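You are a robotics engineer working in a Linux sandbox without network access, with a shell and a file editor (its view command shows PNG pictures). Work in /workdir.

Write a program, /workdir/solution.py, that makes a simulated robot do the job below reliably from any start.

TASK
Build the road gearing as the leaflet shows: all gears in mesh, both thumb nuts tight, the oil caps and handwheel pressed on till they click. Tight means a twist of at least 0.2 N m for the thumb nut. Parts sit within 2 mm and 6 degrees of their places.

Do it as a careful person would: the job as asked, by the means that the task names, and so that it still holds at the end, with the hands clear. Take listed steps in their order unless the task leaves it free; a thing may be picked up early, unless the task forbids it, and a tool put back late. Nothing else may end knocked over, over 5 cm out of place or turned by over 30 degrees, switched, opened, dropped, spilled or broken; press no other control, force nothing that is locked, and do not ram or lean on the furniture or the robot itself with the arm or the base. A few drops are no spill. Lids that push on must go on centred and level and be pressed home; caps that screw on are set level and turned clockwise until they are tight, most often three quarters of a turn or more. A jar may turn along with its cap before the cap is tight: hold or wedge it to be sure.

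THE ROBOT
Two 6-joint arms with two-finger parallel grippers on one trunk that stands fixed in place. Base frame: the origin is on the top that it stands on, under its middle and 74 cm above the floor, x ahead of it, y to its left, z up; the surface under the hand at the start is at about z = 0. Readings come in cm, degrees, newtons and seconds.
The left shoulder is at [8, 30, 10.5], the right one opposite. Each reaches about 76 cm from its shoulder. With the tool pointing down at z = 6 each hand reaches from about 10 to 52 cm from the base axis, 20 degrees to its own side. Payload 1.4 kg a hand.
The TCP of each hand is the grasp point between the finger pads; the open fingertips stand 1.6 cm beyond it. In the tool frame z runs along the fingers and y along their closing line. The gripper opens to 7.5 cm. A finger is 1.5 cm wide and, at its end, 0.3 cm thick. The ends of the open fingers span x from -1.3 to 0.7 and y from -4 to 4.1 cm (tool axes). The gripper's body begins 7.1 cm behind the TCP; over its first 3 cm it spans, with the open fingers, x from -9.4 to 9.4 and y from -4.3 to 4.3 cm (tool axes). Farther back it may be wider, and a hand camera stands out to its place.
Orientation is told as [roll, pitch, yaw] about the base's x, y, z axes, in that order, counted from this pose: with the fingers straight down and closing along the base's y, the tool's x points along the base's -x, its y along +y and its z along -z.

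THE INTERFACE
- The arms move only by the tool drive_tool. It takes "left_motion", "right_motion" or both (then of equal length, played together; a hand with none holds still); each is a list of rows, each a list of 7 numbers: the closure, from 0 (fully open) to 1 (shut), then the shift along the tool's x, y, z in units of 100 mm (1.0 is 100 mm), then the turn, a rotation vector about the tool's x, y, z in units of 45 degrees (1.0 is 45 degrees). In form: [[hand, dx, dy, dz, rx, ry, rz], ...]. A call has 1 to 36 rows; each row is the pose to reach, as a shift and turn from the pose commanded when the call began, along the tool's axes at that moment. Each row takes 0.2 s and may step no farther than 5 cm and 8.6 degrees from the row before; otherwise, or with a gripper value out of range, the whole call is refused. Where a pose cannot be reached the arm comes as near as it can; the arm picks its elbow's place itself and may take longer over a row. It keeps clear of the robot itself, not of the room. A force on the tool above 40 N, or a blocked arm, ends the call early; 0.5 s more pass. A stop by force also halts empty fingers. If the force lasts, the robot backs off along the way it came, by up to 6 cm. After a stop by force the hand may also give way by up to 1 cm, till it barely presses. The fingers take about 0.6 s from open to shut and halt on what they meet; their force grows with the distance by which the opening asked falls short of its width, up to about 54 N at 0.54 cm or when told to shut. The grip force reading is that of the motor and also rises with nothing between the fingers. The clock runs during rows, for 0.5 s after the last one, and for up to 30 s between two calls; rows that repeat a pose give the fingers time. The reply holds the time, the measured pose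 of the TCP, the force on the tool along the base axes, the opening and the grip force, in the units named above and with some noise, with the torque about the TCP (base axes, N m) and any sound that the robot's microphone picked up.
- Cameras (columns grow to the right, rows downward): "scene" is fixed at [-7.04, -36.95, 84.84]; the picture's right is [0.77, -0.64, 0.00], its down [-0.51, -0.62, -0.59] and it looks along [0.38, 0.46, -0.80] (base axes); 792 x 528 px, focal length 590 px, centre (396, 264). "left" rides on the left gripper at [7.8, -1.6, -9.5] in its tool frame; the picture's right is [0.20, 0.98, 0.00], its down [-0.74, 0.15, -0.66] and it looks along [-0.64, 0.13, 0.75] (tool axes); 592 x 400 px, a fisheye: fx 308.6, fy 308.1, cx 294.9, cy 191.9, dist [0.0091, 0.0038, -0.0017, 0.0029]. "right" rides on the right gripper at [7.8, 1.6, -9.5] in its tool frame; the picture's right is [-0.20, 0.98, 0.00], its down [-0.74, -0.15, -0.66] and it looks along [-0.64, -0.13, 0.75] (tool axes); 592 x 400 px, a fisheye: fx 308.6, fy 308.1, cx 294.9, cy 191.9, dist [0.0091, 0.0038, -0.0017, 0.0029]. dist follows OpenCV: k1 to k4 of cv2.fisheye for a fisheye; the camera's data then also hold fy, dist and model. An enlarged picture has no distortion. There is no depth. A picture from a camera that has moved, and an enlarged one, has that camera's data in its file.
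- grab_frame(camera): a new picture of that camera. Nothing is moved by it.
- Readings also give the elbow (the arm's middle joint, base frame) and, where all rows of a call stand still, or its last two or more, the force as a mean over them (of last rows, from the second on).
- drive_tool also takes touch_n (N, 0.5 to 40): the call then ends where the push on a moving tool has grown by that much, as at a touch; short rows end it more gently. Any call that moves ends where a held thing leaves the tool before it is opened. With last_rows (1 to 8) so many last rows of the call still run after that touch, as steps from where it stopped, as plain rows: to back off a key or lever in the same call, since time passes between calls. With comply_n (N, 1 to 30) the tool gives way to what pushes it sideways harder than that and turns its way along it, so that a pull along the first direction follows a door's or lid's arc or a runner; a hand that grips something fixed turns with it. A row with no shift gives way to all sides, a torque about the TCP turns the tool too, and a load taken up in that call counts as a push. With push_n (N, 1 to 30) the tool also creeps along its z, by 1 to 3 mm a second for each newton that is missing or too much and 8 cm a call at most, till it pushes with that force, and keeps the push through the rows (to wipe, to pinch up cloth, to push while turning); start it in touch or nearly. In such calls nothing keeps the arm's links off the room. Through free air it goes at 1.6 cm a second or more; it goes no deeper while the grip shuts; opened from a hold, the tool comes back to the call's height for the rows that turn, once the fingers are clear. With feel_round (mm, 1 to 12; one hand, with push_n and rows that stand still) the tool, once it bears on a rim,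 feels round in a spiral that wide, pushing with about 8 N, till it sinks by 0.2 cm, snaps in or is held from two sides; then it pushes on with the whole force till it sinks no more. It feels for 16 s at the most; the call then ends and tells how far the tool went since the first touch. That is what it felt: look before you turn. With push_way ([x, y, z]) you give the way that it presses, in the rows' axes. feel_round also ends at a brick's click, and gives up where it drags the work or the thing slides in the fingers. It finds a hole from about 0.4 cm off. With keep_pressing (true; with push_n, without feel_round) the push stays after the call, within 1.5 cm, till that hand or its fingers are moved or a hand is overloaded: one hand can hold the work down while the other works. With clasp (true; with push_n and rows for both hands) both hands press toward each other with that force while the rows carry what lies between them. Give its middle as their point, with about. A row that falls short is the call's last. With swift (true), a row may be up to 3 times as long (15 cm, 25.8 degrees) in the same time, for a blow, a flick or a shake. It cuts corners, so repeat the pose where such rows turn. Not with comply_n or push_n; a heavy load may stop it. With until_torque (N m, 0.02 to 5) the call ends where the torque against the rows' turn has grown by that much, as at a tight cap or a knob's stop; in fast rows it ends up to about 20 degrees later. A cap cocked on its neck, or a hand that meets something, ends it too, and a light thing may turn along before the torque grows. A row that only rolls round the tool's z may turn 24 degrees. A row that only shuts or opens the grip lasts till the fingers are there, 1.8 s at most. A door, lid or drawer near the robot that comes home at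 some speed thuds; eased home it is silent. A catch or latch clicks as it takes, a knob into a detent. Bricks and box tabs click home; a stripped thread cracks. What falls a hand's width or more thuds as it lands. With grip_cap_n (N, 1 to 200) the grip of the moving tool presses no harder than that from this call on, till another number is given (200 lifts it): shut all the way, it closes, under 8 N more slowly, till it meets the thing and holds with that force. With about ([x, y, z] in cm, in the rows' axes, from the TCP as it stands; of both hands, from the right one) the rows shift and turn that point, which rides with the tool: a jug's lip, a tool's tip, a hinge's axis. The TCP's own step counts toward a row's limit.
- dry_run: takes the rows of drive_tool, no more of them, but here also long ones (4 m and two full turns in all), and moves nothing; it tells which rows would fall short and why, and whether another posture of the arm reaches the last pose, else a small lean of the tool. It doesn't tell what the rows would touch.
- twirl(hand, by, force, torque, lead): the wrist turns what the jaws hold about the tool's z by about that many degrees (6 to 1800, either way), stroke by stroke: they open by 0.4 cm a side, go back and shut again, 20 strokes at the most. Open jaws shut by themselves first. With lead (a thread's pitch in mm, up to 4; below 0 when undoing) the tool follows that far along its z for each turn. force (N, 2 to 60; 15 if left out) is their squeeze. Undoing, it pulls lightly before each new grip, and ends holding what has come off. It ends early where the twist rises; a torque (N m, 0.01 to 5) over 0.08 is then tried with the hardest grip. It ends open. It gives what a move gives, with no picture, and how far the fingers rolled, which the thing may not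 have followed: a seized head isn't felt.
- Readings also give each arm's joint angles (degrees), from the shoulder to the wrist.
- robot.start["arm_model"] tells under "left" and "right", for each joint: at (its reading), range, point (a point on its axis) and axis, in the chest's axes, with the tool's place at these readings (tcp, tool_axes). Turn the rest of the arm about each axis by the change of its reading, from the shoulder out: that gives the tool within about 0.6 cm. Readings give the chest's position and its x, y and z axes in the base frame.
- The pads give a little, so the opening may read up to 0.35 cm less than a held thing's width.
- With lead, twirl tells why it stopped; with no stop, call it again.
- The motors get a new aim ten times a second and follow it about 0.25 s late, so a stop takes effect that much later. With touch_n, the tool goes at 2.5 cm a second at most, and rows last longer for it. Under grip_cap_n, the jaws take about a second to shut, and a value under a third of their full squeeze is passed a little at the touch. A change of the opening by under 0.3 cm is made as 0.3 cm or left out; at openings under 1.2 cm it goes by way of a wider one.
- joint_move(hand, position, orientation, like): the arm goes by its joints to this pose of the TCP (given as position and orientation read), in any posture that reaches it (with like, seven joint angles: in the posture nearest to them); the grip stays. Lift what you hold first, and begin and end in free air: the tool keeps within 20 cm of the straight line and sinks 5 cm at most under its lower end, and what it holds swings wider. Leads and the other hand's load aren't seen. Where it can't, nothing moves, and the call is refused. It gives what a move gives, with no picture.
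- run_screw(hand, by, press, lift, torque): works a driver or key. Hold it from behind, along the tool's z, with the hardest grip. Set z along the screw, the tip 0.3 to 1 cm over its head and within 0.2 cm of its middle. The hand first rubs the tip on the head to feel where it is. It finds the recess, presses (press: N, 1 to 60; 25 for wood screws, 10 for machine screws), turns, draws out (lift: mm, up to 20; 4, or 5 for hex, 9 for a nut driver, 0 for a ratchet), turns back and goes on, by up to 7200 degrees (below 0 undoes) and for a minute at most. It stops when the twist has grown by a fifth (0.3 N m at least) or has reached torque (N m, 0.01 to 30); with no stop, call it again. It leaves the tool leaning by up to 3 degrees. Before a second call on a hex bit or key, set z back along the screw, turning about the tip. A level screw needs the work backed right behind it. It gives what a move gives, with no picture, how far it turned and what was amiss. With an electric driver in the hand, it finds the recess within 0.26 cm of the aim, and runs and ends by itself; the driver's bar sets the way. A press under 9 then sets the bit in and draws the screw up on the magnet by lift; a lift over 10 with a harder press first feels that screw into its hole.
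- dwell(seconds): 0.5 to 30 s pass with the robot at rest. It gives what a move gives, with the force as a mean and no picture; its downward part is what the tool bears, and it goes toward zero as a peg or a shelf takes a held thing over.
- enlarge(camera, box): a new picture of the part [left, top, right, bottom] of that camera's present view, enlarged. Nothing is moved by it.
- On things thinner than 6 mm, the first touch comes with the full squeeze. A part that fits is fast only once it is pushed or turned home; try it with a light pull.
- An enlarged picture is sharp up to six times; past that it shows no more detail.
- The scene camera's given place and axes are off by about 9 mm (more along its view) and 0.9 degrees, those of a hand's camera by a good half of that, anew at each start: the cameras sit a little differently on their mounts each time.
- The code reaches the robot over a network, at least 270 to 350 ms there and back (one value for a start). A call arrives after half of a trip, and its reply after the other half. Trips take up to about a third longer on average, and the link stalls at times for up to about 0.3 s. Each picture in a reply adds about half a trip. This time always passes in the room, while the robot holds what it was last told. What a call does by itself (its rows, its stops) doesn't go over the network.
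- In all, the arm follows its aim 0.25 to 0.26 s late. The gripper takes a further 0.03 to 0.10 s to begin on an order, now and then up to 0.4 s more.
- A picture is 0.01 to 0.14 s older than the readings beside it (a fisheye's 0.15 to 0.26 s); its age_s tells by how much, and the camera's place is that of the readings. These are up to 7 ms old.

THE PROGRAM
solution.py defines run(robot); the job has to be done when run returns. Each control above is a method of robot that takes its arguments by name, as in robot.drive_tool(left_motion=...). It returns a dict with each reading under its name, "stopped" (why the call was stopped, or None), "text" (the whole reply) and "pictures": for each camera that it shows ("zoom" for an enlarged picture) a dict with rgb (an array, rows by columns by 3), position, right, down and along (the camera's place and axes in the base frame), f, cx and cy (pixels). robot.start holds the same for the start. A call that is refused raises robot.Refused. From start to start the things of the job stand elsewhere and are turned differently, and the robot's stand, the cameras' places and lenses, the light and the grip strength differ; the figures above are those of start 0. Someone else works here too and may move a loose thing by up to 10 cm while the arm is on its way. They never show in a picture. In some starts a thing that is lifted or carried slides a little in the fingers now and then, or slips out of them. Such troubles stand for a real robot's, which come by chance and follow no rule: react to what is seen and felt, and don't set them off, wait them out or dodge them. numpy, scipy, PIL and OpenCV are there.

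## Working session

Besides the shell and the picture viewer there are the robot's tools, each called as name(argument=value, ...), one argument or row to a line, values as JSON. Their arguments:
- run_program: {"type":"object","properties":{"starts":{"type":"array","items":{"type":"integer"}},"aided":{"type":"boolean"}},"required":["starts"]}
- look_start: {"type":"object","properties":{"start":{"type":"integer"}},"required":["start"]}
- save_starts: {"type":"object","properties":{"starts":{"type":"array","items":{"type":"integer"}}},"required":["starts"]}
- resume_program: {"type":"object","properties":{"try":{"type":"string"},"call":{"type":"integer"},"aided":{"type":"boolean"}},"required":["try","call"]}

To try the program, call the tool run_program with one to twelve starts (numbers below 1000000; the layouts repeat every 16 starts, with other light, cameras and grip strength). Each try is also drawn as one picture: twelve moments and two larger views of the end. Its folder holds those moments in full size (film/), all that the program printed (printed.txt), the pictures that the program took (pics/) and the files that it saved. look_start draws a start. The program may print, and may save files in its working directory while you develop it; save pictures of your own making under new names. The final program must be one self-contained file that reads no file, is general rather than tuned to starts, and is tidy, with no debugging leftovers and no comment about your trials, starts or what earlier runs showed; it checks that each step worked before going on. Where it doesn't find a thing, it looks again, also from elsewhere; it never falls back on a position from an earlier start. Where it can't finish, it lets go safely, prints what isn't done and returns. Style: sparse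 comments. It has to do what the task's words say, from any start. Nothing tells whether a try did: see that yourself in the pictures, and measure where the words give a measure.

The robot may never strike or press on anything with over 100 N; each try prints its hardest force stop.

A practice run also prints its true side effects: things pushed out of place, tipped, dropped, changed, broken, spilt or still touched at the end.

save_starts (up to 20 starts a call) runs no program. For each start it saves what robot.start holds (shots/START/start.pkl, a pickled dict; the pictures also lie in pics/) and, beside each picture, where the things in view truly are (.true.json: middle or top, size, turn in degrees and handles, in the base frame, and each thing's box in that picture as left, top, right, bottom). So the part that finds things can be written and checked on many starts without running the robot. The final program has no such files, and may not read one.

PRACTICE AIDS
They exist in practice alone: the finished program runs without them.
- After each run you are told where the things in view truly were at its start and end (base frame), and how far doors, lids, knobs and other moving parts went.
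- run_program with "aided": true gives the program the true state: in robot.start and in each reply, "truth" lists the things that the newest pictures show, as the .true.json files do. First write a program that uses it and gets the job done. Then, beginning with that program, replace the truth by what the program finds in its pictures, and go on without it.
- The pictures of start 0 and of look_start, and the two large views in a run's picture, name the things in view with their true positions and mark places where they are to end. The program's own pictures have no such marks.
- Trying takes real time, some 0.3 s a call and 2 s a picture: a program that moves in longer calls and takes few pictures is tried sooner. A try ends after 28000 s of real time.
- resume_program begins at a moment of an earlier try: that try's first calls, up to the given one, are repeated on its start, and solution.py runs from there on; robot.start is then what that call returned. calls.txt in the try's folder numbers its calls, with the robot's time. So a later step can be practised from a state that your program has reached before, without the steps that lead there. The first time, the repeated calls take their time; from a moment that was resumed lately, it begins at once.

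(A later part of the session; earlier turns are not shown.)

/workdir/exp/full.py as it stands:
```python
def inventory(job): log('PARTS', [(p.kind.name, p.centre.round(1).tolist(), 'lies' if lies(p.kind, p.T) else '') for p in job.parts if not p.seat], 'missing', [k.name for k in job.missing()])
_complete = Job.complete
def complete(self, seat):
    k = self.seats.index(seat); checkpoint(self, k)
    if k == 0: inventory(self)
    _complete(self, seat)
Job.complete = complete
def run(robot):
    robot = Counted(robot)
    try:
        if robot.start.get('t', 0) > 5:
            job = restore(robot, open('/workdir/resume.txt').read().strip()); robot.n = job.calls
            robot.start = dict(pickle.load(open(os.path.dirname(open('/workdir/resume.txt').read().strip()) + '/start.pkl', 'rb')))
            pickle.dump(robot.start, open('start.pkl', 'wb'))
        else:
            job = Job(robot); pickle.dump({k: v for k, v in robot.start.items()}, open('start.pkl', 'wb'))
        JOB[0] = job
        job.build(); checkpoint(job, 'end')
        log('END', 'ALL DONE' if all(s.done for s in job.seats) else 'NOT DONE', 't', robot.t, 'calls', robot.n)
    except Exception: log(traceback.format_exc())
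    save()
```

```bash
cd /workdir && cat src/60_hands.py
```

```text
# ---------------------------------------------------------------- moving about and looking

class Lookout(Bench):
    """Moves the arms clear of all things, and looks with their cameras."""

    def other(self, arm):
        return self.arms[arm is self.arms[0]]

    def stance(self, arm, swing=48, bends=(-12, 78, 62)):
        return np.array([np.sign(arm.root[1, 3]) * swing, *bends, 0, 0]) * DEG

    def park(self, arm):
        if np.abs(arm.q - self.stance(arm)).max() > 3 * DEG:
            self.go(arm, self.stance(arm), make_way=False)

    def go(self, arm, q, margin=1.3, make_way=True):
        other = self.other(arm)
        if make_way:
            self.park(other)
        stops = find_route(arm, q, self.solid() + arm_solid(other) + stand_solid(other), margin)
        arm.shunned.append(q)
        if stops is None:
            raise Trouble(f'there is no clear way for the {arm.name} arm')
        arm.travel(stops, 3.0 if arm.load else 4.0)
        arm.shunned.pop()

    @contextlib.contextmanager
    def arms_aside(self):
        """Swings the parked arms to where they hide least from the scene camera."""
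        view = View(self.robot.start['pictures']['scene'])
        uv = view.project(grid(np.arange(2, 58, 2), np.arange(-46, 48, 2), [1]))
        for arm in self.arms:
            stances = [self.stance(arm, swing, bends) for bends in ((-12, 78, 62), (12, 52, 65)) for swing in (48, 22, 70, 90, 115)]
            hidden = [view.sample(uv, view.cover(arm_solid(arm, q).at(inv(arm.station))))[view.inside(uv)].mean() for q in stances]
            arm.travel([stances[np.argmin(hidden + 0.003 * np.arange(len(stances)))]])
        try:
            yield
        finally:
            for arm in self.arms:
                arm.travel([self.stance(arm)])

    def survey(self):
        """Gets to know the bench and the arms."""
        for arm in self.arms:
            arm.travel([arm.inverse(tool_pose(arm.T[:3, 3] + [-8, 0, 3], 0, -5 * DEG)), self.stance(arm)])
        with self.arms_aside():
            self.find_station()
            self.find_furniture()
            self.explore(self.scene_view(), self.scene_view)
        self.set_fence()
        for arm in self.arms:
            self.calibrate(arm)
        self.mind_each_other()
        self.sweep()

    def mind_each_other(self):
        for arm, other in (self.arms, self.arms[::-1]):
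            arm.beside = arm_solid(other, self.stance(other)) + stand_solid(other)

    def set_fence(self):
        """Keeps the arms over the area that the job's own things take up."""
        station = self.arms[0].station
        P = apply(inv(station), [np.zeros(3), *(p.centre for p in self.parts)])
        far, left, right = max(P[:, 0].max() + 10, 66), max(P[:, 1].max() + 10, 55), min(P[:, 1].min() - 10, -55)
        self.fence = Solid([slab([far + 20, 0, 40], [20, 150, 40]), slab([40, left + 20, 11], [60, 20, 11]),
                            slab([40, right - 20, 11], [60, 20, 11])]).at(station)

    def calibrate(self, arm):
        """Looks at the bed from several postures to learn where the hand truly is."""
        s = scatter(4000)
        poses = tool_pose(s[:, :3] * [10.5, 22, 3.2] + [-2.5, 0, 16.7], s[:, 3] * np.pi, s[:, 4] * 35 * DEG)
        uv = arm.first.pixels(apply(inv(poses @ arm.mount()), grid([-4, 4], [-14, 0, 14], [PLATE[2]])))
        Q = arm.inverse(poses[(arm.first.inside(uv, 15) & (uv[..., 1] < 0.58 * arm.first.h)).sum(1) >= 5])
        Q = Q[arm.slack(Q) > 3 * DEG]
        Q = Q[(room(arm, Q, self.solid(), FULL_GAP) > 2.5) & (self_room(arm, Q) > 4)]
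        tried, views = [], []
        while len(arm.sightings) < 7 and len(tried) < min(14, len(Q)):
            novelty = np.min([norm(Q - q) for q in tried], 0) if tried else -norm(Q - np.median(Q, 0))
            tried.append(Q[novelty.argmax()])
            with contextlib.suppress(Trouble):
                self.go(arm, tried[-1], 3.0)
                views.append(arm.picture())
                arm.localise(views[-1])
                note('calibrate', views[-1])
        if len(arm.sightings) < 3:
            raise Trouble(f'the {arm.name} hand could not make out the bed')
        arm.sight_fingers(views)
        arm.calibrate()
        log('calibrated', arm.name, len(tried), arm.mount_seen is not None, arm.error[:6] / DEG, arm.error[6:9], arm.error[12:])

    def stand_over(self, target, distance, shun=None):
        """Brings a hand's camera to look down on the target, if need be from elsewhere than the place shun."""
        A = grid(around(24), np.arange(-45, 46, 15) * DEG, np.arange(-30, 31, 15) * DEG, [1, 1.35])
        R, options = spin(EZ, A[:, 0]) @ spin(EY, A[:, 1]) @ spin(EX, A[:, 2]) @ DOWN, []
        for arm in self.arms:
            poses = pose(R, target) @ pose(p=-apply(arm.mount(), distance * A[:, 3:] * unit([0, -0.3, 1])))
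            eye, Q = apply(poses, arm.mount()[:3, 3]), arm.inverse(poses)
            cost = reach_costs(arm, poses, self.solid().widened(1.0), np.full(len(R), FULL_GAP), (0.0, -1.0)) + 2 * A[:, 3]
            cost += 8 * (1 - unit(eye - target)[:, 2]) + 0.4 * np.abs(Q - arm.q).max(1) + 0.5 * (arm is not self.active())
            cost += 0 if shun is None else 5 * (norm(eye - shun) < 0.5 * distance)
            options += [(cost[k], arm, Q[k]) for k in np.argsort(cost)[:4] if cost[k] < np.inf]
        for _, arm, q in sorted(options, key=lambda o: o[0]):
            with contextlib.suppress(Trouble):
                arm.opening = FULL_GAP
                self.go(arm, q)
                return arm
        raise Trouble('no hand can look there')

    def active(self):
        return max(self.arms, key=lambda arm: np.abs(arm.q - self.stance(arm)).max())

    def explore_with(self, arm):
        def masked(view):
            if view is not None:
                limbs = Solid(arm_solid(arm).slabs[:2])
                view.hidden = view.cover(limbs + arm_solid(self.other(arm)) + sum(map(stand_solid, self.arms), Solid([])), 4)
                return arm.shade(view)
        view = masked(arm.picture())
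        note('explore', view)
        self.explore(view, lambda X, margin: masked(arm.zoom(X[0], margin)))

    def sweep(self, wanted=tuple(KIT), near=None):
        """Looks with the hands' cameras wherever the table has not been seen bare, till the wanted kinds are all known."""
        P = self.cells
        weight = self.in_range(P) * np.exp(-(norm(P) / 35) ** 2 if near is None else -norm(P - near) / 12)
        for _ in range(14):
            if not set(wanted) & set(self.missing()):
                return
            known = self.furniture + self.things() + sum(map(stand_solid, self.arms), Solid([]))
            unseen = swell(~self.bare & (known.distance(P + 0.2 * EZ, 1.0) > 0.3), -2) * weight
            hope = cv2.GaussianBlur(np.float32(np.sqrt(cv2.GaussianBlur(unseen, (0, 0), 6))), (0, 0), 8) * (unseen > 0)
            if hope.max() <= 0:
                return
            target = P.reshape(-1, 3)[hope.argmax()]
            weight = weight * np.where(norm(P - target) < 6, 0.02, 1)
            log('sweep', target, [kind.name for kind in self.missing()])
            with contextlib.suppress(Trouble):
                self.explore_with(self.stand_over(target, 26))

    def search(self, kind, near):
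        """Looks anew for a kind of part that is not where it was thought to be."""
        for arm in self.arms:
            self.park(arm)
        self.bare = None
        with self.arms_aside():
            self.explore(self.scene_view(), self.scene_view)
        self.sweep([kind], near)

    def sight(self, arm):
        """Corrects the arm's pose by the bridge once that is mounted, else by the bed."""
        view = arm.shade(arm.picture())
        bridge = next((p for p in self.parts if p.kind is BRIDGE and p.seat), None)
        if bridge:
            start = view.T = arm.forward(view.q) @ arm.mount()
            fit = refine(view, bridge.T, start, 2 * arm.camera_doubt(view.q), outline_of(BRIDGE, view, self.blocker(view, bridge)),
                         [8, 5, 3, 2, 1.5], noise=0.7)
            log('  bridge', fit.count, fit.support)
        if bridge and fit.count > 40 and fit.support > 0.3:
            arm.seen_at(view, bridge.T @ inv(fit.T) @ start)
        else:
            arm.localise(view)
        log('  sight', arm.fix[:3, 3], rotvec(arm.fix[:3, :3]) / DEG)
        note('sight', view)

    def close_view(self, arm, kind, T, margin):
        view = arm.picture() if kind is BRIDGE else arm.zoom(apply(T, kind.middle), kind.extent + margin)
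        if view is None:
            raise Trouble(f'the {kind.name} is out of view')
        return view

    def recheck(self, arm, part, unsure=False):
        """Measures a loose part from close by; one that isn't there is forgotten."""
        view = self.close_view(arm, part.kind, part.T, 2.5)
        kinds = [part.kind] + [RIVAL[k] for k in [part.kind] if k in RIVAL and not part.sure]
        fits = [self.fit_loose(view, kind, part.T, 1.0, self.blocker(view, part), unsure) for kind in kinds]
        best = int(np.argmax([fit.score - 0.03 * k for k, fit in enumerate(fits)]))
        note('look', view, kinds[best], fits[best])
        log('  look', [fit.score for fit in fits], apply(fits[best].T, part.kind.middle) - part.centre)
        if fits[best].score < 0.3:
            self.forget(part)
            raise Trouble(f'the {part.kind.name} is not where it was')
        part.kind, part.T, part.sure = kinds[best], fits[best].T, True
        return view

    def forget(self, part):
        self.parts.remove(part)
        self.last_seen[part.kind] = part.centre * [1, 1, 0]

    def inspect(self, part):
        """Looks at a loose part from above, where it shows how it lies."""
        arm = self.stand_over(part.centre, 24 if part.kind is BRIDGE else 16)
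        view = self.recheck(arm, part, True)
        if part.kind.extent > 3:
            part.T = touch_down(part.kind, part.T, view.T[:3, 3] - part.centre, self.solid(part))


# ---------------------------------------------------------------- taking and putting

@dataclass
class Way:
    """How an arm can hold a part at pose T: for each grasp a cost and the tool's pose."""
    arm: Arm
    T: np.ndarray
    cost: np.ndarray
    poses: np.ndarray
    spare: float


@dataclass
class Plan:
    """One grasp that takes a part from the pose start to goal, which is a seat's or a spare place on the table."""
    arm: Arm
    part: Part
    start: np.ndarray
    goal: np.ndarray
    width: float
    pick: np.ndarray
    place: np.ndarray
    cost: float
    hold: np.ndarray
    opening: float
    seat: Seat = None


def hover_lift(kind, T, poses, least):
    return np.maximum(apply(T, kind.skin)[:, 2].max() + 1.4 - apply(poses, TIP * EZ)[..., 2], least)


def equivalents(kind, T):
    """The same pose with the upper end on top (either, if it lies) and x in the plumb plane through the axis."""
    if kind is BRIDGE:
        return [T]
    ends = [T, T @ pose(spin(EX, np.pi), kind.height * EZ)][:1 + kind.two_ended]
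    if not lies(kind, T):
        return [max(ends, key=lambda S: S[2, 2])]
    across = [unit(np.cross(EZ, S[:3, 2])) for S in ends]
    return [pose(np.stack([np.cross(y, S[:3, 2]), y, S[:3, 2]], 1), S[:3, 3]) for S, y in zip(ends, across)]


def carried_over(kind, before, after, T):
    """A tool pose moved along with a part."""
    if kind is BRIDGE:
        return after @ inv(before) @ T
    a, b = before[:3, 2], after[:3, 2]
    return pose(aligning(a, b * np.sign(a @ b)), apply(after, kind.middle)) @ pose(p=-apply(before, kind.middle)) @ T


def way_to_hold(arm, kind, T, solid, least_lift, spare, wanted=True):
    grasps = grasps_of(kind)
    poses = T @ (np.eye(4)[None] if kind is BRIDGE else SPINS)[None] @ grasps.G[:, None]
    usable = (np.abs(poses[..., 2, 1]) < (0.55 if kind is BRIDGE else 0.16)) & (poses[..., 2, 2] < 0.1) & np.reshape(wanted, (-1, 1))
    P, costs = poses[usable], np.full(usable.shape, np.inf)
    lift = hover_lift(kind, T, P, least_lift)
    gaps = np.broadcast_to(np.minimum(grasps.width[:, None] + spare, FULL_GAP), usable.shape)[usable]
    slant = np.minimum((np.arccos(-P[:, 2, 2].clip(-1, 1)) / (35 * DEG)) ** 2, 2.5)
    costs[usable] = reach_costs(arm, P, solid, gaps, (0.0, lift, lift / 2)) + slant + 4 * np.abs(P[:, 2, 1]) * (kind is not BRIDGE)
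    return Way(arm, T, costs.min(1), poses[np.arange(len(poses)), costs.argmin(1)], spare)


def odd_grasps(kind, T, spare):
    """Tool poses strewn widely over a part at T. With each: how the shut fingers hold it, the width, the opening and a cost."""
    s = scatter(12000)
    point = apply(T, np.take(kind.grips, np.arange(len(s)), mode='wrap')[:, None] * EZ)
    widths = np.take([kind.width(z) for z in kind.grips], np.arange(len(s)), mode='wrap')
    yaw, askew, endwise = s[:, 0] * np.pi, 0 * widths, (s[:, 5] > 0.5) & (kind is CAP) & lies(kind, T)
    if lies(kind, T):
        askew = s[:, 6] * 32 * DEG * (kind is CAP) * ~endwise
        yaw = heading(T[:3, 2]) + np.pi * (s[:, 0] > 0) + askew + np.pi / 2 * endwise
        point[endwise], widths[endwise] = apply(T, kind.middle), kind.height
    roll, pitch = s[:, 1] * np.where(lies(kind, T) & ~endwise, 20, 7) * DEG, (50 * s[:, 2] - 8) * DEG
    R = spin(EZ, yaw) @ spin(EX, roll) @ spin(EY, pitch) @ DOWN
    poses = pose(R, point) @ pose(p=-PAD - np.stack([0.3 * s[:, 3] * ~endwise, 0 * yaw, 0.2 + 0.2 * s[:, 4]], 1))
    holds = inv(poses) @ pose(spin(EZ, askew), point) @ pose(p=-point) @ T
    openings = np.round((widths + spare + 1.1 * np.abs(askew)) * 5) / 5
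    costs = (pitch / (35 * DEG)) ** 2 + 4 * np.abs(roll) + 2 * np.abs(askew) + endwise + np.abs(s[:, 3]) * 0.5 + 0.7 * s[:, 4]
    for opening in np.unique(openings):
        some, hand = np.flatnonzero(openings == opening), balls(opening)
        costs[some[(kind.solid.at(T).distance(apply(poses[some], hand[:, :3]), 4.0) - hand[:, 3]).min(1) < 0.03]] = np.inf
    return (a[costs < np.inf] for a in (poses, holds, widths, openings, costs))


def cheapest(plans):
    return min(filter(None, plans), key=lambda plan: plan.cost, default=None)


def best_plan(part, takes, puts):
    """The cheapest grasp that one of the takes shares with a put of the same arm, or None."""
    grasps, plans = grasps_of(part.kind), []
    for take, put in itertools.product(takes, puts):
        cost = take.cost + put.cost + grasps.cost
        k = cost.argmin()
        if take.arm is put.arm and cost[k] < np.inf:
            plans.append(Plan(take.arm, part, take.T, put.T, grasps.width[k], take.poses[k], put.poses[k], cost[k],
                              inv(grasps.G[k]), grasps.width[k] + take.spare + 0.1))
    return cheapest(plans)


class Hands(Lookout):
    """Takes parts, carries them and puts them down."""

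    def takes(self, part, solid):
        for spare in (1.1, 0.6):
            ways = [way_to_hold(arm, part.kind, T, solid, self.way_out(part), spare)
                    for arm in self.arms for T in equivalents(part.kind, part.T)]
            ways = [way for way in ways if way.cost.min() < np.inf]
            if ways:
                break
        return ways

    def way_out(self, part):
        """How far a part must be lifted to come free."""
        on_pin = part.kind not in (AXLE, PINION) and BED.distance(part.centre * [1, 1, 0] + 3 * EZ) < 0.3
        return max(3.0, 11.2 - part.T[2, 3]) if on_pin else 3.0

    def spare_places(self, part):
        """Poses for a part on the bare table, the roomy ones near the bed first."""
        kind, step = part.kind, 12
        known = self.furniture + self.things(part) + sum(map(stand_solid, self.arms), self.fence)
        P = self.cells[::step, ::step][swell(self.bare, -4 * min(kind.extent + 0.5, 4))[::step, ::step]]
        if kind is BRIDGE:
            turns = yaws(45, 360)
        else:
            sets = postures(kind)[kind is CAP:2 if lies(kind, part.T) else 1] or postures(kind)[:1]
            turns = np.concatenate([poses[::max(len(poses) // 9, 1)] for poses in sets])
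        poses = (pose(p=P)[:, None] @ turns).reshape(-1, 4, 4)
        space = known.distance(apply(poses, kind.skin[::3]), 5.0).min(1)
        cost = norm(poses[:, :2, 3]) / 6 - space + 2 * scatter(len(poses))[:, 0]
        poses = list(poses[space > 2.0][np.argsort(cost[space > 2.0])])
        if kind is BRIDGE and self.rest is not None and norm(part.centre - self.rest[:3, 3] - 1.6 * EZ) > 0.6:
            rests = self.rest @ yaws(180, 360) @ pose(p=1.2 * EZ)
            poses = [T for T in rests if self.things(part).distance(apply(T, kind.skin)).min() > 0.5] + poses
        return poses

    def relay(self, part, takes, onward):
        """The best plan to put a part down elsewhere; onward tells what it costs to go on from there."""
        solid, found = self.solid(part), []
        for T in self.spare_places(part)[:120]:
            rest = onward(T)
            if rest < np.inf:
                plan = best_plan(part, takes, [way_to_hold(w.arm, part.kind, T, solid, 3.0, 0.8, w.cost < np.inf) for w in takes])
                if plan:
                    plan.cost = 0.5 * plan.cost + rest + 3
                    found.append(plan)
            if len(found) == 6:
                break
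        return cheapest(found)

    def resting_place(self, arm, part, hold, gap, onward=lambda T: 0):
        """A spare place for a part that is held so, and the tool's pose there."""
        solid, found = self.solid(part), []
        for goal in self.spare_places(part)[:120]:
            poses = goal @ (np.eye(4)[None] if part.kind is BRIDGE else SPINS) @ inv(hold)
            poses = poses[(np.abs(poses[:, 2, 1]) < 0.4) & (poses[:, 2, 2] < 0.1)]
            cost = reach_costs(arm, poses, solid, np.full(len(poses), min(gap + 0.8, FULL_GAP)), (0.0, 3.5)) + 2 * poses[:, 2, 2]
            if cost.min(initial=np.inf) < np.inf:
                found.append((0.5 * cost.min() + min(onward(goal), 30), goal, poses[cost.argmin()]))
            if sum(f[0] < 20 for f in found) == 6:
                break
        return min(found, key=lambda f: f[0])[1:] if found else (None, None)

    def rescue(self, part, give, onward=lambda T: 0, without=None):
        """A plan that takes a part from an awkward place by any grasp at all, give nearer to other things than usual."""
        kind, plans = part.kind, []
        T = equivalents(kind, part.T)[0]
        poses, holds, widths, openings, costs = odd_grasps(kind, T, 0.7 - give)
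        lift, solid = hover_lift(kind, T, poses, self.way_out(part) - 1), self.solid(part, without).widened(-give)
        for arm in self.arms:
            cost = costs + 2 * reach_costs(arm, poses, solid, openings, (0.0, lift, lift / 2))
            k = cost.argmin()
            if cost[k] < np.inf:
                goal, place = self.resting_place(arm, part, holds[k], widths[k], onward)
                plans += [] if goal is None else [Plan(arm, part, T, goal, widths[k], poses[k], place, cost[k], holds[k], openings[k])]
        return cheapest(plans)

    def unblock(self, part, give):
        """A plan that moves away a loose neighbour which keeps the fingers from a part, or None."""
        def gap_to(other, T=None):
            return other.kind.solid.at(other.T if T is None else T).distance(part.centre, 12.0)
        for other in sorted((p for p in self.parts if p is not part and not p.seat and gap_to(p) < 7), key=gap_to):
            if self.takes(part, self.solid(part, other)) or part.kind is not BRIDGE and self.rescue(part, give, without=other):
                def onward(T):
                    return 0 if gap_to(other, T) > 8 else np.inf
                plan = self.relay(other, self.takes(other, self.solid(other)), onward)
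                if plan:
                    return plan
        return None

    def plan(self, parts, seat):
        """The next move that brings one of the parts toward the seat, or None."""
        kind, takes, puts = seat.kind, {}, {}
        for part in parts:
            solid = self.solid(part)
            takes[part] = self.takes(part, solid)
            puts[part] = [way_to_hold(arm, kind, seat.T, solid, seat.entry - seat.z + 1.5, 0.8, grasps_of(kind).pitch > -50) for arm in self.arms]

        def onward(part, T):
            plan = best_plan(part, [way_to_hold(w.arm, kind, T, self.solid(part), 3.0, 1.1, w.cost < np.inf) for w in puts[part]], puts[part])
            return plan.cost if plan else np.inf
        best = cheapest(best_plan(part, takes[part], puts[part]) for part in parts)
        if best:
            best.seat = seat
            if best.cost < 8 or best.part.moves >= 2:
                return best
        for part in sorted(filter(takes.get, parts), key=lambda p: p.moves):
            best = cheapest((best, self.relay(part, takes[part], functools.partial(onward, part))))
            if best:
                return best
        for give, part in itertools.product((0.0, 0.15, 0.3), parts):
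            best = kind is not BRIDGE and self.rescue(part, give, functools.partial(onward, part)) or self.unblock(part, give)
            if best:
                log('RESCUE', give, best.part.kind.name, 'opening', best.opening, 'width', best.width)
                return best
        return None

    def fetch(self, plan):
        """Takes the part as planned. False if a closer look calls for a new plan."""
        arm, part, kind = plan.arm, plan.part, plan.part.kind
        lift = hover_lift(kind, part.T, plan.pick, self.way_out(part) - 1) * EZ
        while arm.slack(arm.inverse(shifted(plan.pick, lift + 0.5 * EZ))) > 3 * DEG and lift[2] < self.way_out(part):
            lift = lift + 0.5 * EZ
        arm.opening = min(plan.opening, FULL_GAP)
        self.go(arm, arm.inverse(shifted(plan.pick, lift)))
        known = part.sure
        self.recheck(arm, part)
        pick = carried_over(kind, plan.start, part.T, plan.pick)
        if part.kind is not kind or not known and norm(pick[:3, 3] - plan.pick[:3, 3]) > 0.7:
            return False
        arm.settle(shifted(pick, lift * 0.8), PAD, 0.15, 2)
        for touch in (9, 13):
            arm.move(pick, pace=1.0, touch_n=touch)
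            if norm(arm.T[:3, 3] - pick[:3, 3]) < 0.18:
                break
        log('  descent', arm.T[:3, 3] - pick[:3, 3], 'F', arm.get('contact_force'))
        if norm(arm.T[:3, 3] - pick[:3, 3]) < 0.5:
            arm.grip(0, 200 if kind is BRIDGE else 30)
        log('  gap', arm.gap, 'of', plan.width, 'force', arm.get('finger_force'), arm.get('contact_force'))
        if abs(arm.gap - plan.width + 0.1) > 0.38:
            arm.grip(plan.opening)
            arm.move(shifted(arm.T, lift), free=False)
            self.forget(part)
            raise Trouble(f'the fingers missed the {kind.name}')
        # The closing fingers centre the part between them.
        arm.load, arm.held_gap, arm.hold = part, arm.gap, inv(arm.T) @ pick @ plan.hold
        arm.hold[1, 3] -= (inv(arm.T) @ pick)[1, 3]
        if kind.wheels:
            arm.hold = arm.hold @ pose(spin(EZ, heading((inv(arm.T @ arm.hold) @ part.T)[:3, 0])))
        part.moves += 1
        arm.move(shifted(pick, lift), free=False)
        return True

    def study_hold(self, arm):
        """Measures how the load sits in the fingers."""
        part, kind = arm.load, arm.load.kind
        view = self.close_view(arm, kind, arm.T @ arm.hold, 1.2)
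        tool, best = view.T @ inv(arm.mount()), None
        for slack in (1.0, 3.0):
            fit = locate(view, kind, tool @ arm.hold, slack * np.array([0.4, 0.1, 0.4, 0.02, 0.08, 0.02]),
                         slack * np.array([0.15, 0.06, 0.12, 0.012, 0.05, 0.012]), self.blocker(view, part), tool[:3, :3], int(700 * slack))
            best = fit if best is None or fit.score > best.score + 0.05 else best
            if best.score > 0.45:
                break
        note('hold', view, kind, best)
        log('  hold', best.score, 'foot', (inv(tool) @ best.T)[:3, 3] - arm.hold[:3, 3], 'turn', rotvec((inv(tool) @ best.T @ inv(arm.hold))[:3, :3]) / DEG)
        if best.score > 0.22:
            arm.hold = inv(tool) @ best.T

    def aimed(self, arm, T, like, mate=None):
        """The tool pose near like that holds the load at T; mate is the heading wanted for one of its teeth."""
        kind, held = arm.load.kind, like @ arm.hold
        if kind is BRIDGE:
            return T @ inv(arm.hold)
        R = aligning(held[:3, 2], T[:3, 2]) @ held[:3, :3]
        if mate is not None:
            R = spin(EZ, wrap(mate - heading(R[:, 0]), 2 * np.pi / kind.wheels[0][0])) @ R
        return pose(R, T[:3, 3]) @ inv(arm.hold)

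    def lower(self, arm, T, within, touches=(7, 10, 12)):
        """Lowers the load till the tool is at T or it bears on something. Gives the height that is left."""
        for k, touch in enumerate(touches):
            arm.move(shifted(T, -(0.25 + 0.3 * k) * EZ), pace=0.5, touch_n=touch, free=False, rest=2)
            left = ((arm.T - T) @ arm.hold)[2, 3]
            log('  lower', ((arm.T - T) @ arm.hold)[:3, 3], 'F', arm.get('contact_force'), 'M', arm.get('moment'))
            if left < within:
                break
        return left

    def wiggle(self, arm, T, radius):
        """Rubs the load round in a spiral, turning it to and fro, while the tool aims at T."""
        a, foot = np.linspace(0, 1, 60), (T @ arm.hold)[:3, 3]
        size = radius * np.sin(np.pi * a) ** 0.5
        poses = turned(T, foot, EZ, size * np.sin(6 * np.pi * a) / max(arm.load.kind.extent, 3))
        arm.trace(np.concatenate([[arm.T], shifted(poses, size[:, None] * ring(4 * np.pi * a))]), pace=0.25, free=False)

    def rise(self, arm):
        """Lifts the hand and its load straight up till they are clear."""
        poses = shifted(arm.T, np.arange(0, 10, 0.5)[:, None] * EZ)
        Q = arm.inverse(poses @ inv(arm.fix))
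        Q = Q[np.cumprod(arm.slack(Q) > DEG) > 0]
        best = np.minimum(room(arm, Q, self.solid(), arm.gap, True), 1.0).argmax() if len(Q) else 0
        if best:
            arm.move(poses[best], pace=1.0, free=False)

    def open_wide(self, arm):
        solid = self.solid()
        arm.grip(next((gap for gap in (FULL_GAP, 6.0, 4.5) if room(arm, arm.q[None], solid, gap)[0] > 0.3), arm.opening))

    def let_go(self, arm, T, lift=3.0):
        """Opens the fingers from the load, which is taken to stay at T, and lifts them clear."""
        part, arm.load = arm.load, None
        part.T = T
        arm.command = arm.command @ twist(0.6 * untwist(inv(arm.command) @ arm.reading()))
        arm.drive([arm.command] * 2)
        arm.grip(arm.gap + 1.0)
        arm.move(shifted(arm.T, hover_lift(part.kind, T, arm.T, lift) * EZ), pace=1.0, free=False)

    def set_down(self, arm, goal, like):
        part = arm.load
        self.go(arm, arm.inverse(shifted(like, hover_lift(part.kind, goal, like, 3.0) * EZ)))
        self.study_hold(arm)
        T = self.aimed(arm, goal, like)
        arm.settle(shifted(T, 0.9 * EZ), PAD, 0.2, 2)
        self.lower(arm, T, 0.05, (5, 7))
        part.sure = False
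        self.let_go(arm, shifted(goal, ((arm.T - T) @ arm.hold)[:3, 3] * [1, 1, 0]))

    def put_away(self, arm):
        """Frees a hand of its load on some spare place."""
        goal, place = self.resting_place(arm, arm.load, arm.hold, arm.gap)
        if goal is None:
            raise Trouble(f'there is no place for the {arm.load.kind.name}')
        self.set_down(arm, goal, place)
```

```bash
cd /workdir && ./mk exp/full.py && echo ok
```

```text
ok
```

run_program(
  starts=[0,3,2,7],
)

```text
start 0: the program ran to its end; ended at 1969 s after 846 calls; force stops 1, the hardest at 40 N; side effects: none; picture: runs/017_start0/film.png
truly, at the start (base frame, cm): stub axle middle [34.5, -11.8, 3.7], turned -90.0 degrees; stub axle middle [34.5, -16.0, 3.7], turned -90.0 degrees; stub axle middle [34.5, -20.2, 3.7], turned -90.0 degrees; pinion shaft middle [55.7, -19.8, 4.1], turned 64.0 degrees; short spacer middle [32.8, -2.9, 0.5], turned 36.0 degrees; tall spacer middle [40.0, 39.3, 1.0], turned -167.0 degrees; double gear middle [22.1, 37.8, 1.6], turned 169.0 degrees; double gear middle [33.8, 31.3, 1.6], turned -95.0 degrees; final drive gear middle [44.0, 24.8, 1.1], turned -85.0 degrees; bearing bridge middle [36.5, 9.4, 1.9], turned -90.0 degrees; pillar middle [28.5, -12.5, 4.6], turned -90.0 degrees; pillar middle [28.5, -19.5, 4.6], turned -90.0 degrees; thumb nut middle [45.6, 12.7, 0.7], turned 88.0 degrees; thumb nut middle [42.0, 2.5, 0.7], turned -104.0 degrees; oil cap middle [16.7, -10.7, 0.9], turned -137.0 degrees; oil cap middle [12.7, -21.2, 0.9], turned 28.0 degrees
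truly, at the end (base frame, cm): pinion shaft middle [25.5, 17.7, 6.2], turned 106.0 degrees; double gear middle [25.4, 7.4, 6.2], turned 13.0 degrees; double gear middle [25.4, 12.5, 5.2], turned 147.0 degrees; final drive gear middle [25.5, 2.3, 6.7], turned 22.0 degrees; bearing bridge middle [25.5, 9.4, 8.5], turned -90.0 degrees; pillar middle [25.5, 22.0, 5.2], turned -15.0 degrees; pillar middle [25.5, -3.2, 5.2], turned -15.0 degrees; thumb nut middle [25.5, 22.0, 9.3], turned -38.0 degrees; thumb nut middle [25.5, -3.2, 9.3], turned -101.0 degrees; oil cap middle [25.5, 12.5, 9.7], turned 166.0 degrees; oil cap middle [12.7, -21.2, 0.9], turned 28.0 degrees; oil cap middle [25.5, 7.4, 9.7], turned -60.0 degrees; handwheel middle [25.5, 17.7, 10.1], turned -107.0 degrees; flywheel middle [26.5, 63.6, 6.1], turned 90.0 degrees; end cap middle [39.5, 64.8, 4.4], turned 90.0 degrees; spoke middle [22.6, -60.0, 1.8], turned -90.0 degrees
Stopped, as the fingers missed the oil cap. Not done: oil cap

start 3: the program ran to its end; ended at 601 s after 282 calls; force stops 0; side effects: none; picture: runs/017_start3/film.png
truly, at the start (base frame, cm): stub axle middle [34.5, -11.8, 3.7], turned -90.0 degrees; stub axle middle [34.5, -16.0, 3.7], turned -90.0 degrees; stub axle middle [34.5, -20.2, 3.7], turned -90.0 degrees; pinion shaft middle [43.9, 9.8, 4.1], turned 146.0 degrees; short spacer middle [8.8, 11.2, 0.5], turned 35.0 degrees; tall spacer middle [24.3, 30.1, 1.0], turned 127.0 degrees; double gear middle [14.5, 39.1, 1.6], turned 175.0 degrees; double gear middle [41.4, 34.1, 1.6], turned -156.0 degrees; final drive gear middle [15.8, 21.0, 1.1], turned -41.0 degrees; bearing bridge middle [36.5, 9.4, 1.9], turned -90.0 degrees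; pillar middle [28.5, -12.5, 4.6], turned -90.0 degrees; pillar middle [28.5, -19.5, 4.6], turned -90.0 degrees; thumb nut middle [49.7, -20.5, 0.7], turned 109.0 degrees; thumb nut middle [12.0, -1.6, 0.7], turned 132.0 degrees; oil cap middle [46.5, -2.4, 0.9], turned 166.0 degrees; oil cap middle [34.7, -28.8, 0.9], turned 101.0 degrees
truly, at the end (base frame, cm): stub axle middle [25.5, 2.3, 5.3], turned 150.0 degrees; stub axle middle [25.5, 7.5, 5.3], turned 166.0 degrees; stub axle middle [25.5, 12.6, 5.3], turned -30.0 degrees; pinion shaft middle [25.5, 17.7, 6.2], turned 134.0 degrees; short spacer middle [25.6, 7.5, 4.1], turned 64.0 degrees; tall spacer middle [25.7, 28.3, 1.0], turned 36.0 degrees; double gear middle [14.5, 39.1, 1.6], turned 175.0 degrees; double gear middle [41.4, 34.1, 1.6], turned -156.0 degrees; final drive gear middle [15.8, 21.0, 1.1], turned -41.0 degrees; bearing bridge middle [36.5, 9.4, 1.9], turned -90.0 degrees; pillar middle [28.5, -12.5, 4.6], turned -90.0 degrees; pillar middle [28.5, -19.5, 4.6], turned -90.0 degrees; thumb nut middle [49.7, -20.5, 0.7], turned 109.0 degrees; thumb nut middle [12.0, -1.6, 0.7], turned 132.0 degrees; oil cap middle [46.5, -2.4, 0.9], turned 166.0 degrees; oil cap middle [34.7, -28.8, 0.9], turned 101.0 degrees
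Stopped, as the tall spacer is not where it was. Not done: tall spacer, double gear, double gear, final drive gear, pillar, pillar, bearing bridge, thumb nut, thumb nut, handwheel, oil cap, oil cap, oil cap

start 2: the program ran to its end; ended at 1776 s after 803 calls; force stops 0; side effects: none; picture: runs/017_start2/film.png
truly, at the start (base frame, cm): stub axle middle [34.5, -11.8, 3.7], turned -90.0 degrees; stub axle middle [34.5, -16.0, 3.7], turned -90.0 degrees; stub axle middle [34.5, -20.2, 3.7], turned -90.0 degrees; pinion shaft middle [24.5, -27.8, 4.1], turned -153.0 degrees; short spacer middle [43.7, 9.4, 0.5], turned -33.0 degrees; tall spacer middle [44.9, 21.2, 1.0], turned 1.0 degrees; double gear middle [20.4, 38.0, 1.6], turned 101.0 degrees; double gear middle [30.7, 48.0, 1.6], turned 86.0 degrees; final drive gear middle [33.0, 32.1, 1.1], turned -102.0 degrees; bearing bridge middle [36.5, 9.4, 1.9], turned -90.0 degrees; pillar middle [28.5, -12.5, 4.6], turned -90.0 degrees; pillar middle [28.5, -19.5, 4.6], turned -90.0 degrees; thumb nut middle [13.1, 7.4, 0.7], turned -59.0 degrees; thumb nut middle [4.4, 8.0, 0.7], turned 102.0 degrees; oil cap middle [34.4, -28.8, 0.9], turned 65.0 degrees; oil cap middle [49.6, -14.2, 0.9], turned 4.0 degrees
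truly, at the end (base frame, cm): pinion shaft middle [25.5, 17.7, 6.2], turned -45.0 degrees; double gear middle [25.4, 7.4, 6.2], turned 97.0 degrees; double gear middle [25.5, 12.6, 5.2], turned 45.0 degrees; final drive gear middle [25.4, 2.4, 6.7], turned 177.0 degrees; bearing bridge middle [25.5, 9.4, 8.5], turned -90.0 degrees; pillar middle [25.5, 22.0, 5.2], turned -91.0 degrees; pillar middle [25.5, -3.2, 5.2], turned -16.0 degrees; thumb nut middle [25.5, 22.0, 9.3], turned 45.0 degrees; thumb nut middle [25.5, -3.2, 9.3], turned -29.0 degrees; oil cap middle [25.5, 7.4, 9.7], turned 167.0 degrees; oil cap middle [25.5, 12.6, 9.7], turned -173.0 degrees; oil cap middle [25.5, 2.3, 9.7], turned 113.0 degrees; handwheel middle [25.5, 17.7, 10.1], turned 53.0 degrees; flywheel middle [26.5, 63.6, 6.1], turned 90.0 degrees; spoke middle [22.6, -60.0, 1.8], turned -90.0 degrees; spoke middle [19.0, -60.0, 1.8], turned -90.0 degrees

start 7: the program ran to its end; ended at 1438 s after 845 calls; force stops 0; side effects: none; picture: runs/017_start7/film.png
truly, at the start (base frame, cm): stub axle middle [34.5, -11.8, 3.7], turned -90.0 degrees; stub axle middle [34.5, -16.0, 3.7], turned -90.0 degrees; stub axle middle [34.5, -20.2, 3.7], turned -90.0 degrees; pinion shaft middle [20.7, -29.1, 4.1], turned 114.0 degrees; short spacer middle [45.1, -1.6, 0.5], turned -45.0 degrees; tall spacer middle [27.4, 28.4, 1.0], turned 154.0 degrees; double gear middle [20.5, 40.9, 1.6], turned -89.0 degrees; double gear middle [31.3, 38.7, 1.6], turned -123.0 degrees; final drive gear middle [44.9, 30.2, 1.1], turned -80.0 degrees; bearing bridge middle [36.5, 9.4, 1.9], turned -90.0 degrees; pillar middle [28.5, -12.5, 4.6], turned -90.0 degrees; pillar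 middle [28.5, -19.5, 4.6], turned -90.0 degrees; thumb nut middle [46.1, 13.8, 0.7], turned 121.0 degrees; thumb nut middle [40.5, -0.7, 0.7], turned 80.0 degrees; oil cap middle [43.6, 7.2, 0.9], turned -26.0 degrees; oil cap middle [42.9, 0.0, 0.8], turned -24.0 degrees
truly, at the end (base frame, cm): stub axle middle [34.5, -11.8, 3.7], turned -90.0 degrees; stub axle middle [34.3, -15.7, 3.7], turned -85.0 degrees; stub axle middle [25.5, 12.5, 5.3], turned -61.0 degrees; pinion shaft middle [25.5, 17.7, 6.2], turned -120.0 degrees; short spacer middle [45.1, -1.6, 0.5], turned -45.0 degrees; tall spacer middle [27.4, 28.4, 1.0], turned 154.0 degrees; double gear middle [20.5, 40.9, 1.6], turned -89.0 degrees; double gear middle [31.3, 38.7, 1.6], turned -123.0 degrees; final drive gear middle [44.9, 30.2, 1.1], turned -80.0 degrees; bearing bridge middle [36.5, 9.4, 1.9], turned -90.0 degrees; pillar middle [28.5, -12.5, 4.6], turned -94.0 degrees; pillar middle [28.5, -19.5, 4.6], turned -90.0 degrees; thumb nut middle [46.1, 13.8, 0.7], turned 121.0 degrees; thumb nut middle [40.5, -0.7, 0.7], turned 80.0 degrees; oil cap middle [43.6, 7.2, 0.9], turned -26.0 degrees; oil cap middle [42.9, 0.0, 0.8], turned -24.0 degrees
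Stopped, as the stub axle is not to be found. Not done: stub axle, stub axle, short spacer, tall spacer, double gear, double gear, final drive gear, pillar, pillar, bearing bridge, thumb nut, thumb nut, handwheel, oil cap, oil cap, oil cap
```

```bash
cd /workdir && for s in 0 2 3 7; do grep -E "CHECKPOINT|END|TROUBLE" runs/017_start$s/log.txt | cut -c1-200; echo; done
```

```text
CHECKPOINT 0 call 70 t 162.2 real 137
CHECKPOINT 1 call 92 t 209.8 real 182
CHECKPOINT 2 call 111 t 244.0 real 217
CHECKPOINT 3 call 130 t 276.6 real 249
CHECKPOINT 4 call 148 t 313.5 real 282
CHECKPOINT 5 call 170 t 357.4 real 312
CHECKPOINT 6 call 189 t 392.7 real 349
CHECKPOINT 7 call 209 t 432.7 real 387
CHECKPOINT 8 call 228 t 470.8 real 425
CHECKPOINT 9 call 250 t 514.8 real 477
CHECKPOINT 10 call 270 t 552.7 real 516
CHECKPOINT 11 call 290 t 591.5 real 549
CHECKPOINT 12 call 341 t 690.3 real 698
CHECKPOINT 13 call 429 t 957.2 real 995
CHECKPOINT 14 call 539 t 1269.7 real 1346
TROUBLE the handwheel is not where it was  ['advance:2091', 'fetch:1905', 'recheck:1662']
CHECKPOINT 15 call 589 t 1378.8 real 1453
CHECKPOINT 16 call 649 t 1502.2 real 1598
CHECKPOINT 17 call 705 t 1613.8 real 1724
TROUBLE the left arm was stopped: out of reach  ['advance:2091', 'fetch:1903', 'go:1505', 'travel:947']
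TROUBLE the fingers missed the oil cap  ['advance:2091', 'fetch:1922']
TROUBLE the fingers missed the oil cap  ['advance:2091', 'fetch:1922']
TROUBLE the fingers missed the oil cap  ['advance:2091', 'fetch:1922']
TROUBLE the fingers missed the oil cap  ['advance:2091', 'fetch:1922']
TROUBLE the fingers missed the oil cap  ['advance:2091', 'fetch:1922']
TROUBLE the fingers missed the oil cap  ['advance:2091', 'fetch:1922']
TROUBLE the fingers missed the oil cap  ['advance:2091', 'fetch:1922']
CHECKPOINT end call 846 t 1968.9 real 1981
END NOT DONE t 1968.9 calls 846

CHECKPOINT 0 call 81 t 165.0 real 151
CHECKPOINT 1 call 103 t 208.5 real 190
CHECKPOINT 2 call 124 t 244.8 real 227
CHECKPOINT 3 call 145 t 280.1 real 263
CHECKPOINT 4 call 165 t 312.7 real 287
CHECKPOINT 5 call 186 t 353.6 real 316
CHECKPOINT 6 call 205 t 385.4 real 349
CHECKPOINT 7 call 224 t 419.9 real 385
CHECKPOINT 8 call 243 t 453.0 real 420
CHECKPOINT 9 call 262 t 485.4 real 457
CHECKPOINT 10 call 283 t 521.8 real 496
CHECKPOINT 11 call 304 t 562.5 real 534
CHECKPOINT 12 call 334 t 621.1 real 601
CHECKPOINT 13 call 423 t 880.7 real 898
CHECKPOINT 14 call 531 t 1217.1 real 1279
CHECKPOINT 15 call 573 t 1306.3 real 1386
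TROUBLE the oil cap is not in its place  ['advance:2094', 'insert:2127', 'confirm:2160']
CHECKPOINT 16 call 653 t 1492.6 real 1670
TROUBLE the oil cap is not in its place  ['advance:2094', 'insert:2127', 'confirm:2160']
TROUBLE the left arm is at its limit  ['advance:2094', 'insert:2126', 'let_go:1995', 'move:958', 'trace:953']
CHECKPOINT 17 call 732 t 1632.5 real 1848
CHECKPOINT end call 803 t 1776.2 real 2058
END ALL DONE t 1776.2 calls 803

CHECKPOINT 0 call 105 t 229.3 real 210
CHECKPOINT 1 call 126 t 270.4 real 245
CHECKPOINT 2 call 147 t 311.0 real 279
CHECKPOINT 3 call 168 t 351.9 real 310
CHECKPOINT 4 call 187 t 392.3 real 347
CHECKPOINT 5 call 208 t 433.9 real 385
TROUBLE the tall spacer slipped out of the fingers  ['advance:2094', 'insert:2108', 'go:1505', 'travel:945', 'follow:936', 'play:931', 'drive:915']
TROUBLE the tall spacer is not where it was  ['advance:2091', 'fetch:1905', 'recheck:1662']
TROUBLE the tall spacer is not where it was  ['advance:2091', 'fetch:1905', 'recheck:1662']
TROUBLE the tall spacer is not where it was  ['advance:2091', 'fetch:1905', 'recheck:1662']
TROUBLE the tall spacer is not where it was  ['advance:2091', 'fetch:1905', 'recheck:1662']
TROUBLE the tall spacer is not where it was  ['advance:2091', 'fetch:1905', 'recheck:1662']
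TROUBLE the tall spacer is not where it was  ['advance:2091', 'fetch:1905', 'recheck:1662']
TROUBLE the tall spacer is not where it was  ['advance:2091', 'fetch:1905', 'recheck:1662']
CHECKPOINT end call 282 t 600.6 real 509
END NOT DONE t 600.6 calls 282

CHECKPOINT 0 call 144 t 276.7 real 267
CHECKPOINT 1 call 165 t 314.6 real 293
TROUBLE the stub axle is not to be found  ['advance:2082']
CHECKPOINT 2 call 276 t 508.9 real 482
TROUBLE the stub axle is not to be found  ['advance:2082']
TROUBLE the stub axle is not where it was  ['advance:2084', 'inspect:1673', 'recheck:1662']
TROUBLE the stub axle is not to be found  ['advance:2082']
TROUBLE the stub axle is not to be found  ['advance:2082']
TROUBLE the fingers missed the stub axle  ['advance:2091', 'fetch:1922']
TROUBLE the stub axle is not to be found  ['advance:2082']
TROUBLE the stub axle is not to be found  ['advance:2082']
TROUBLE the stub axle is not to be found  ['advance:2082']
CHECKPOINT end call 845 t 1437.5 real 1390
END NOT DONE t 1437.5 calls 845
```

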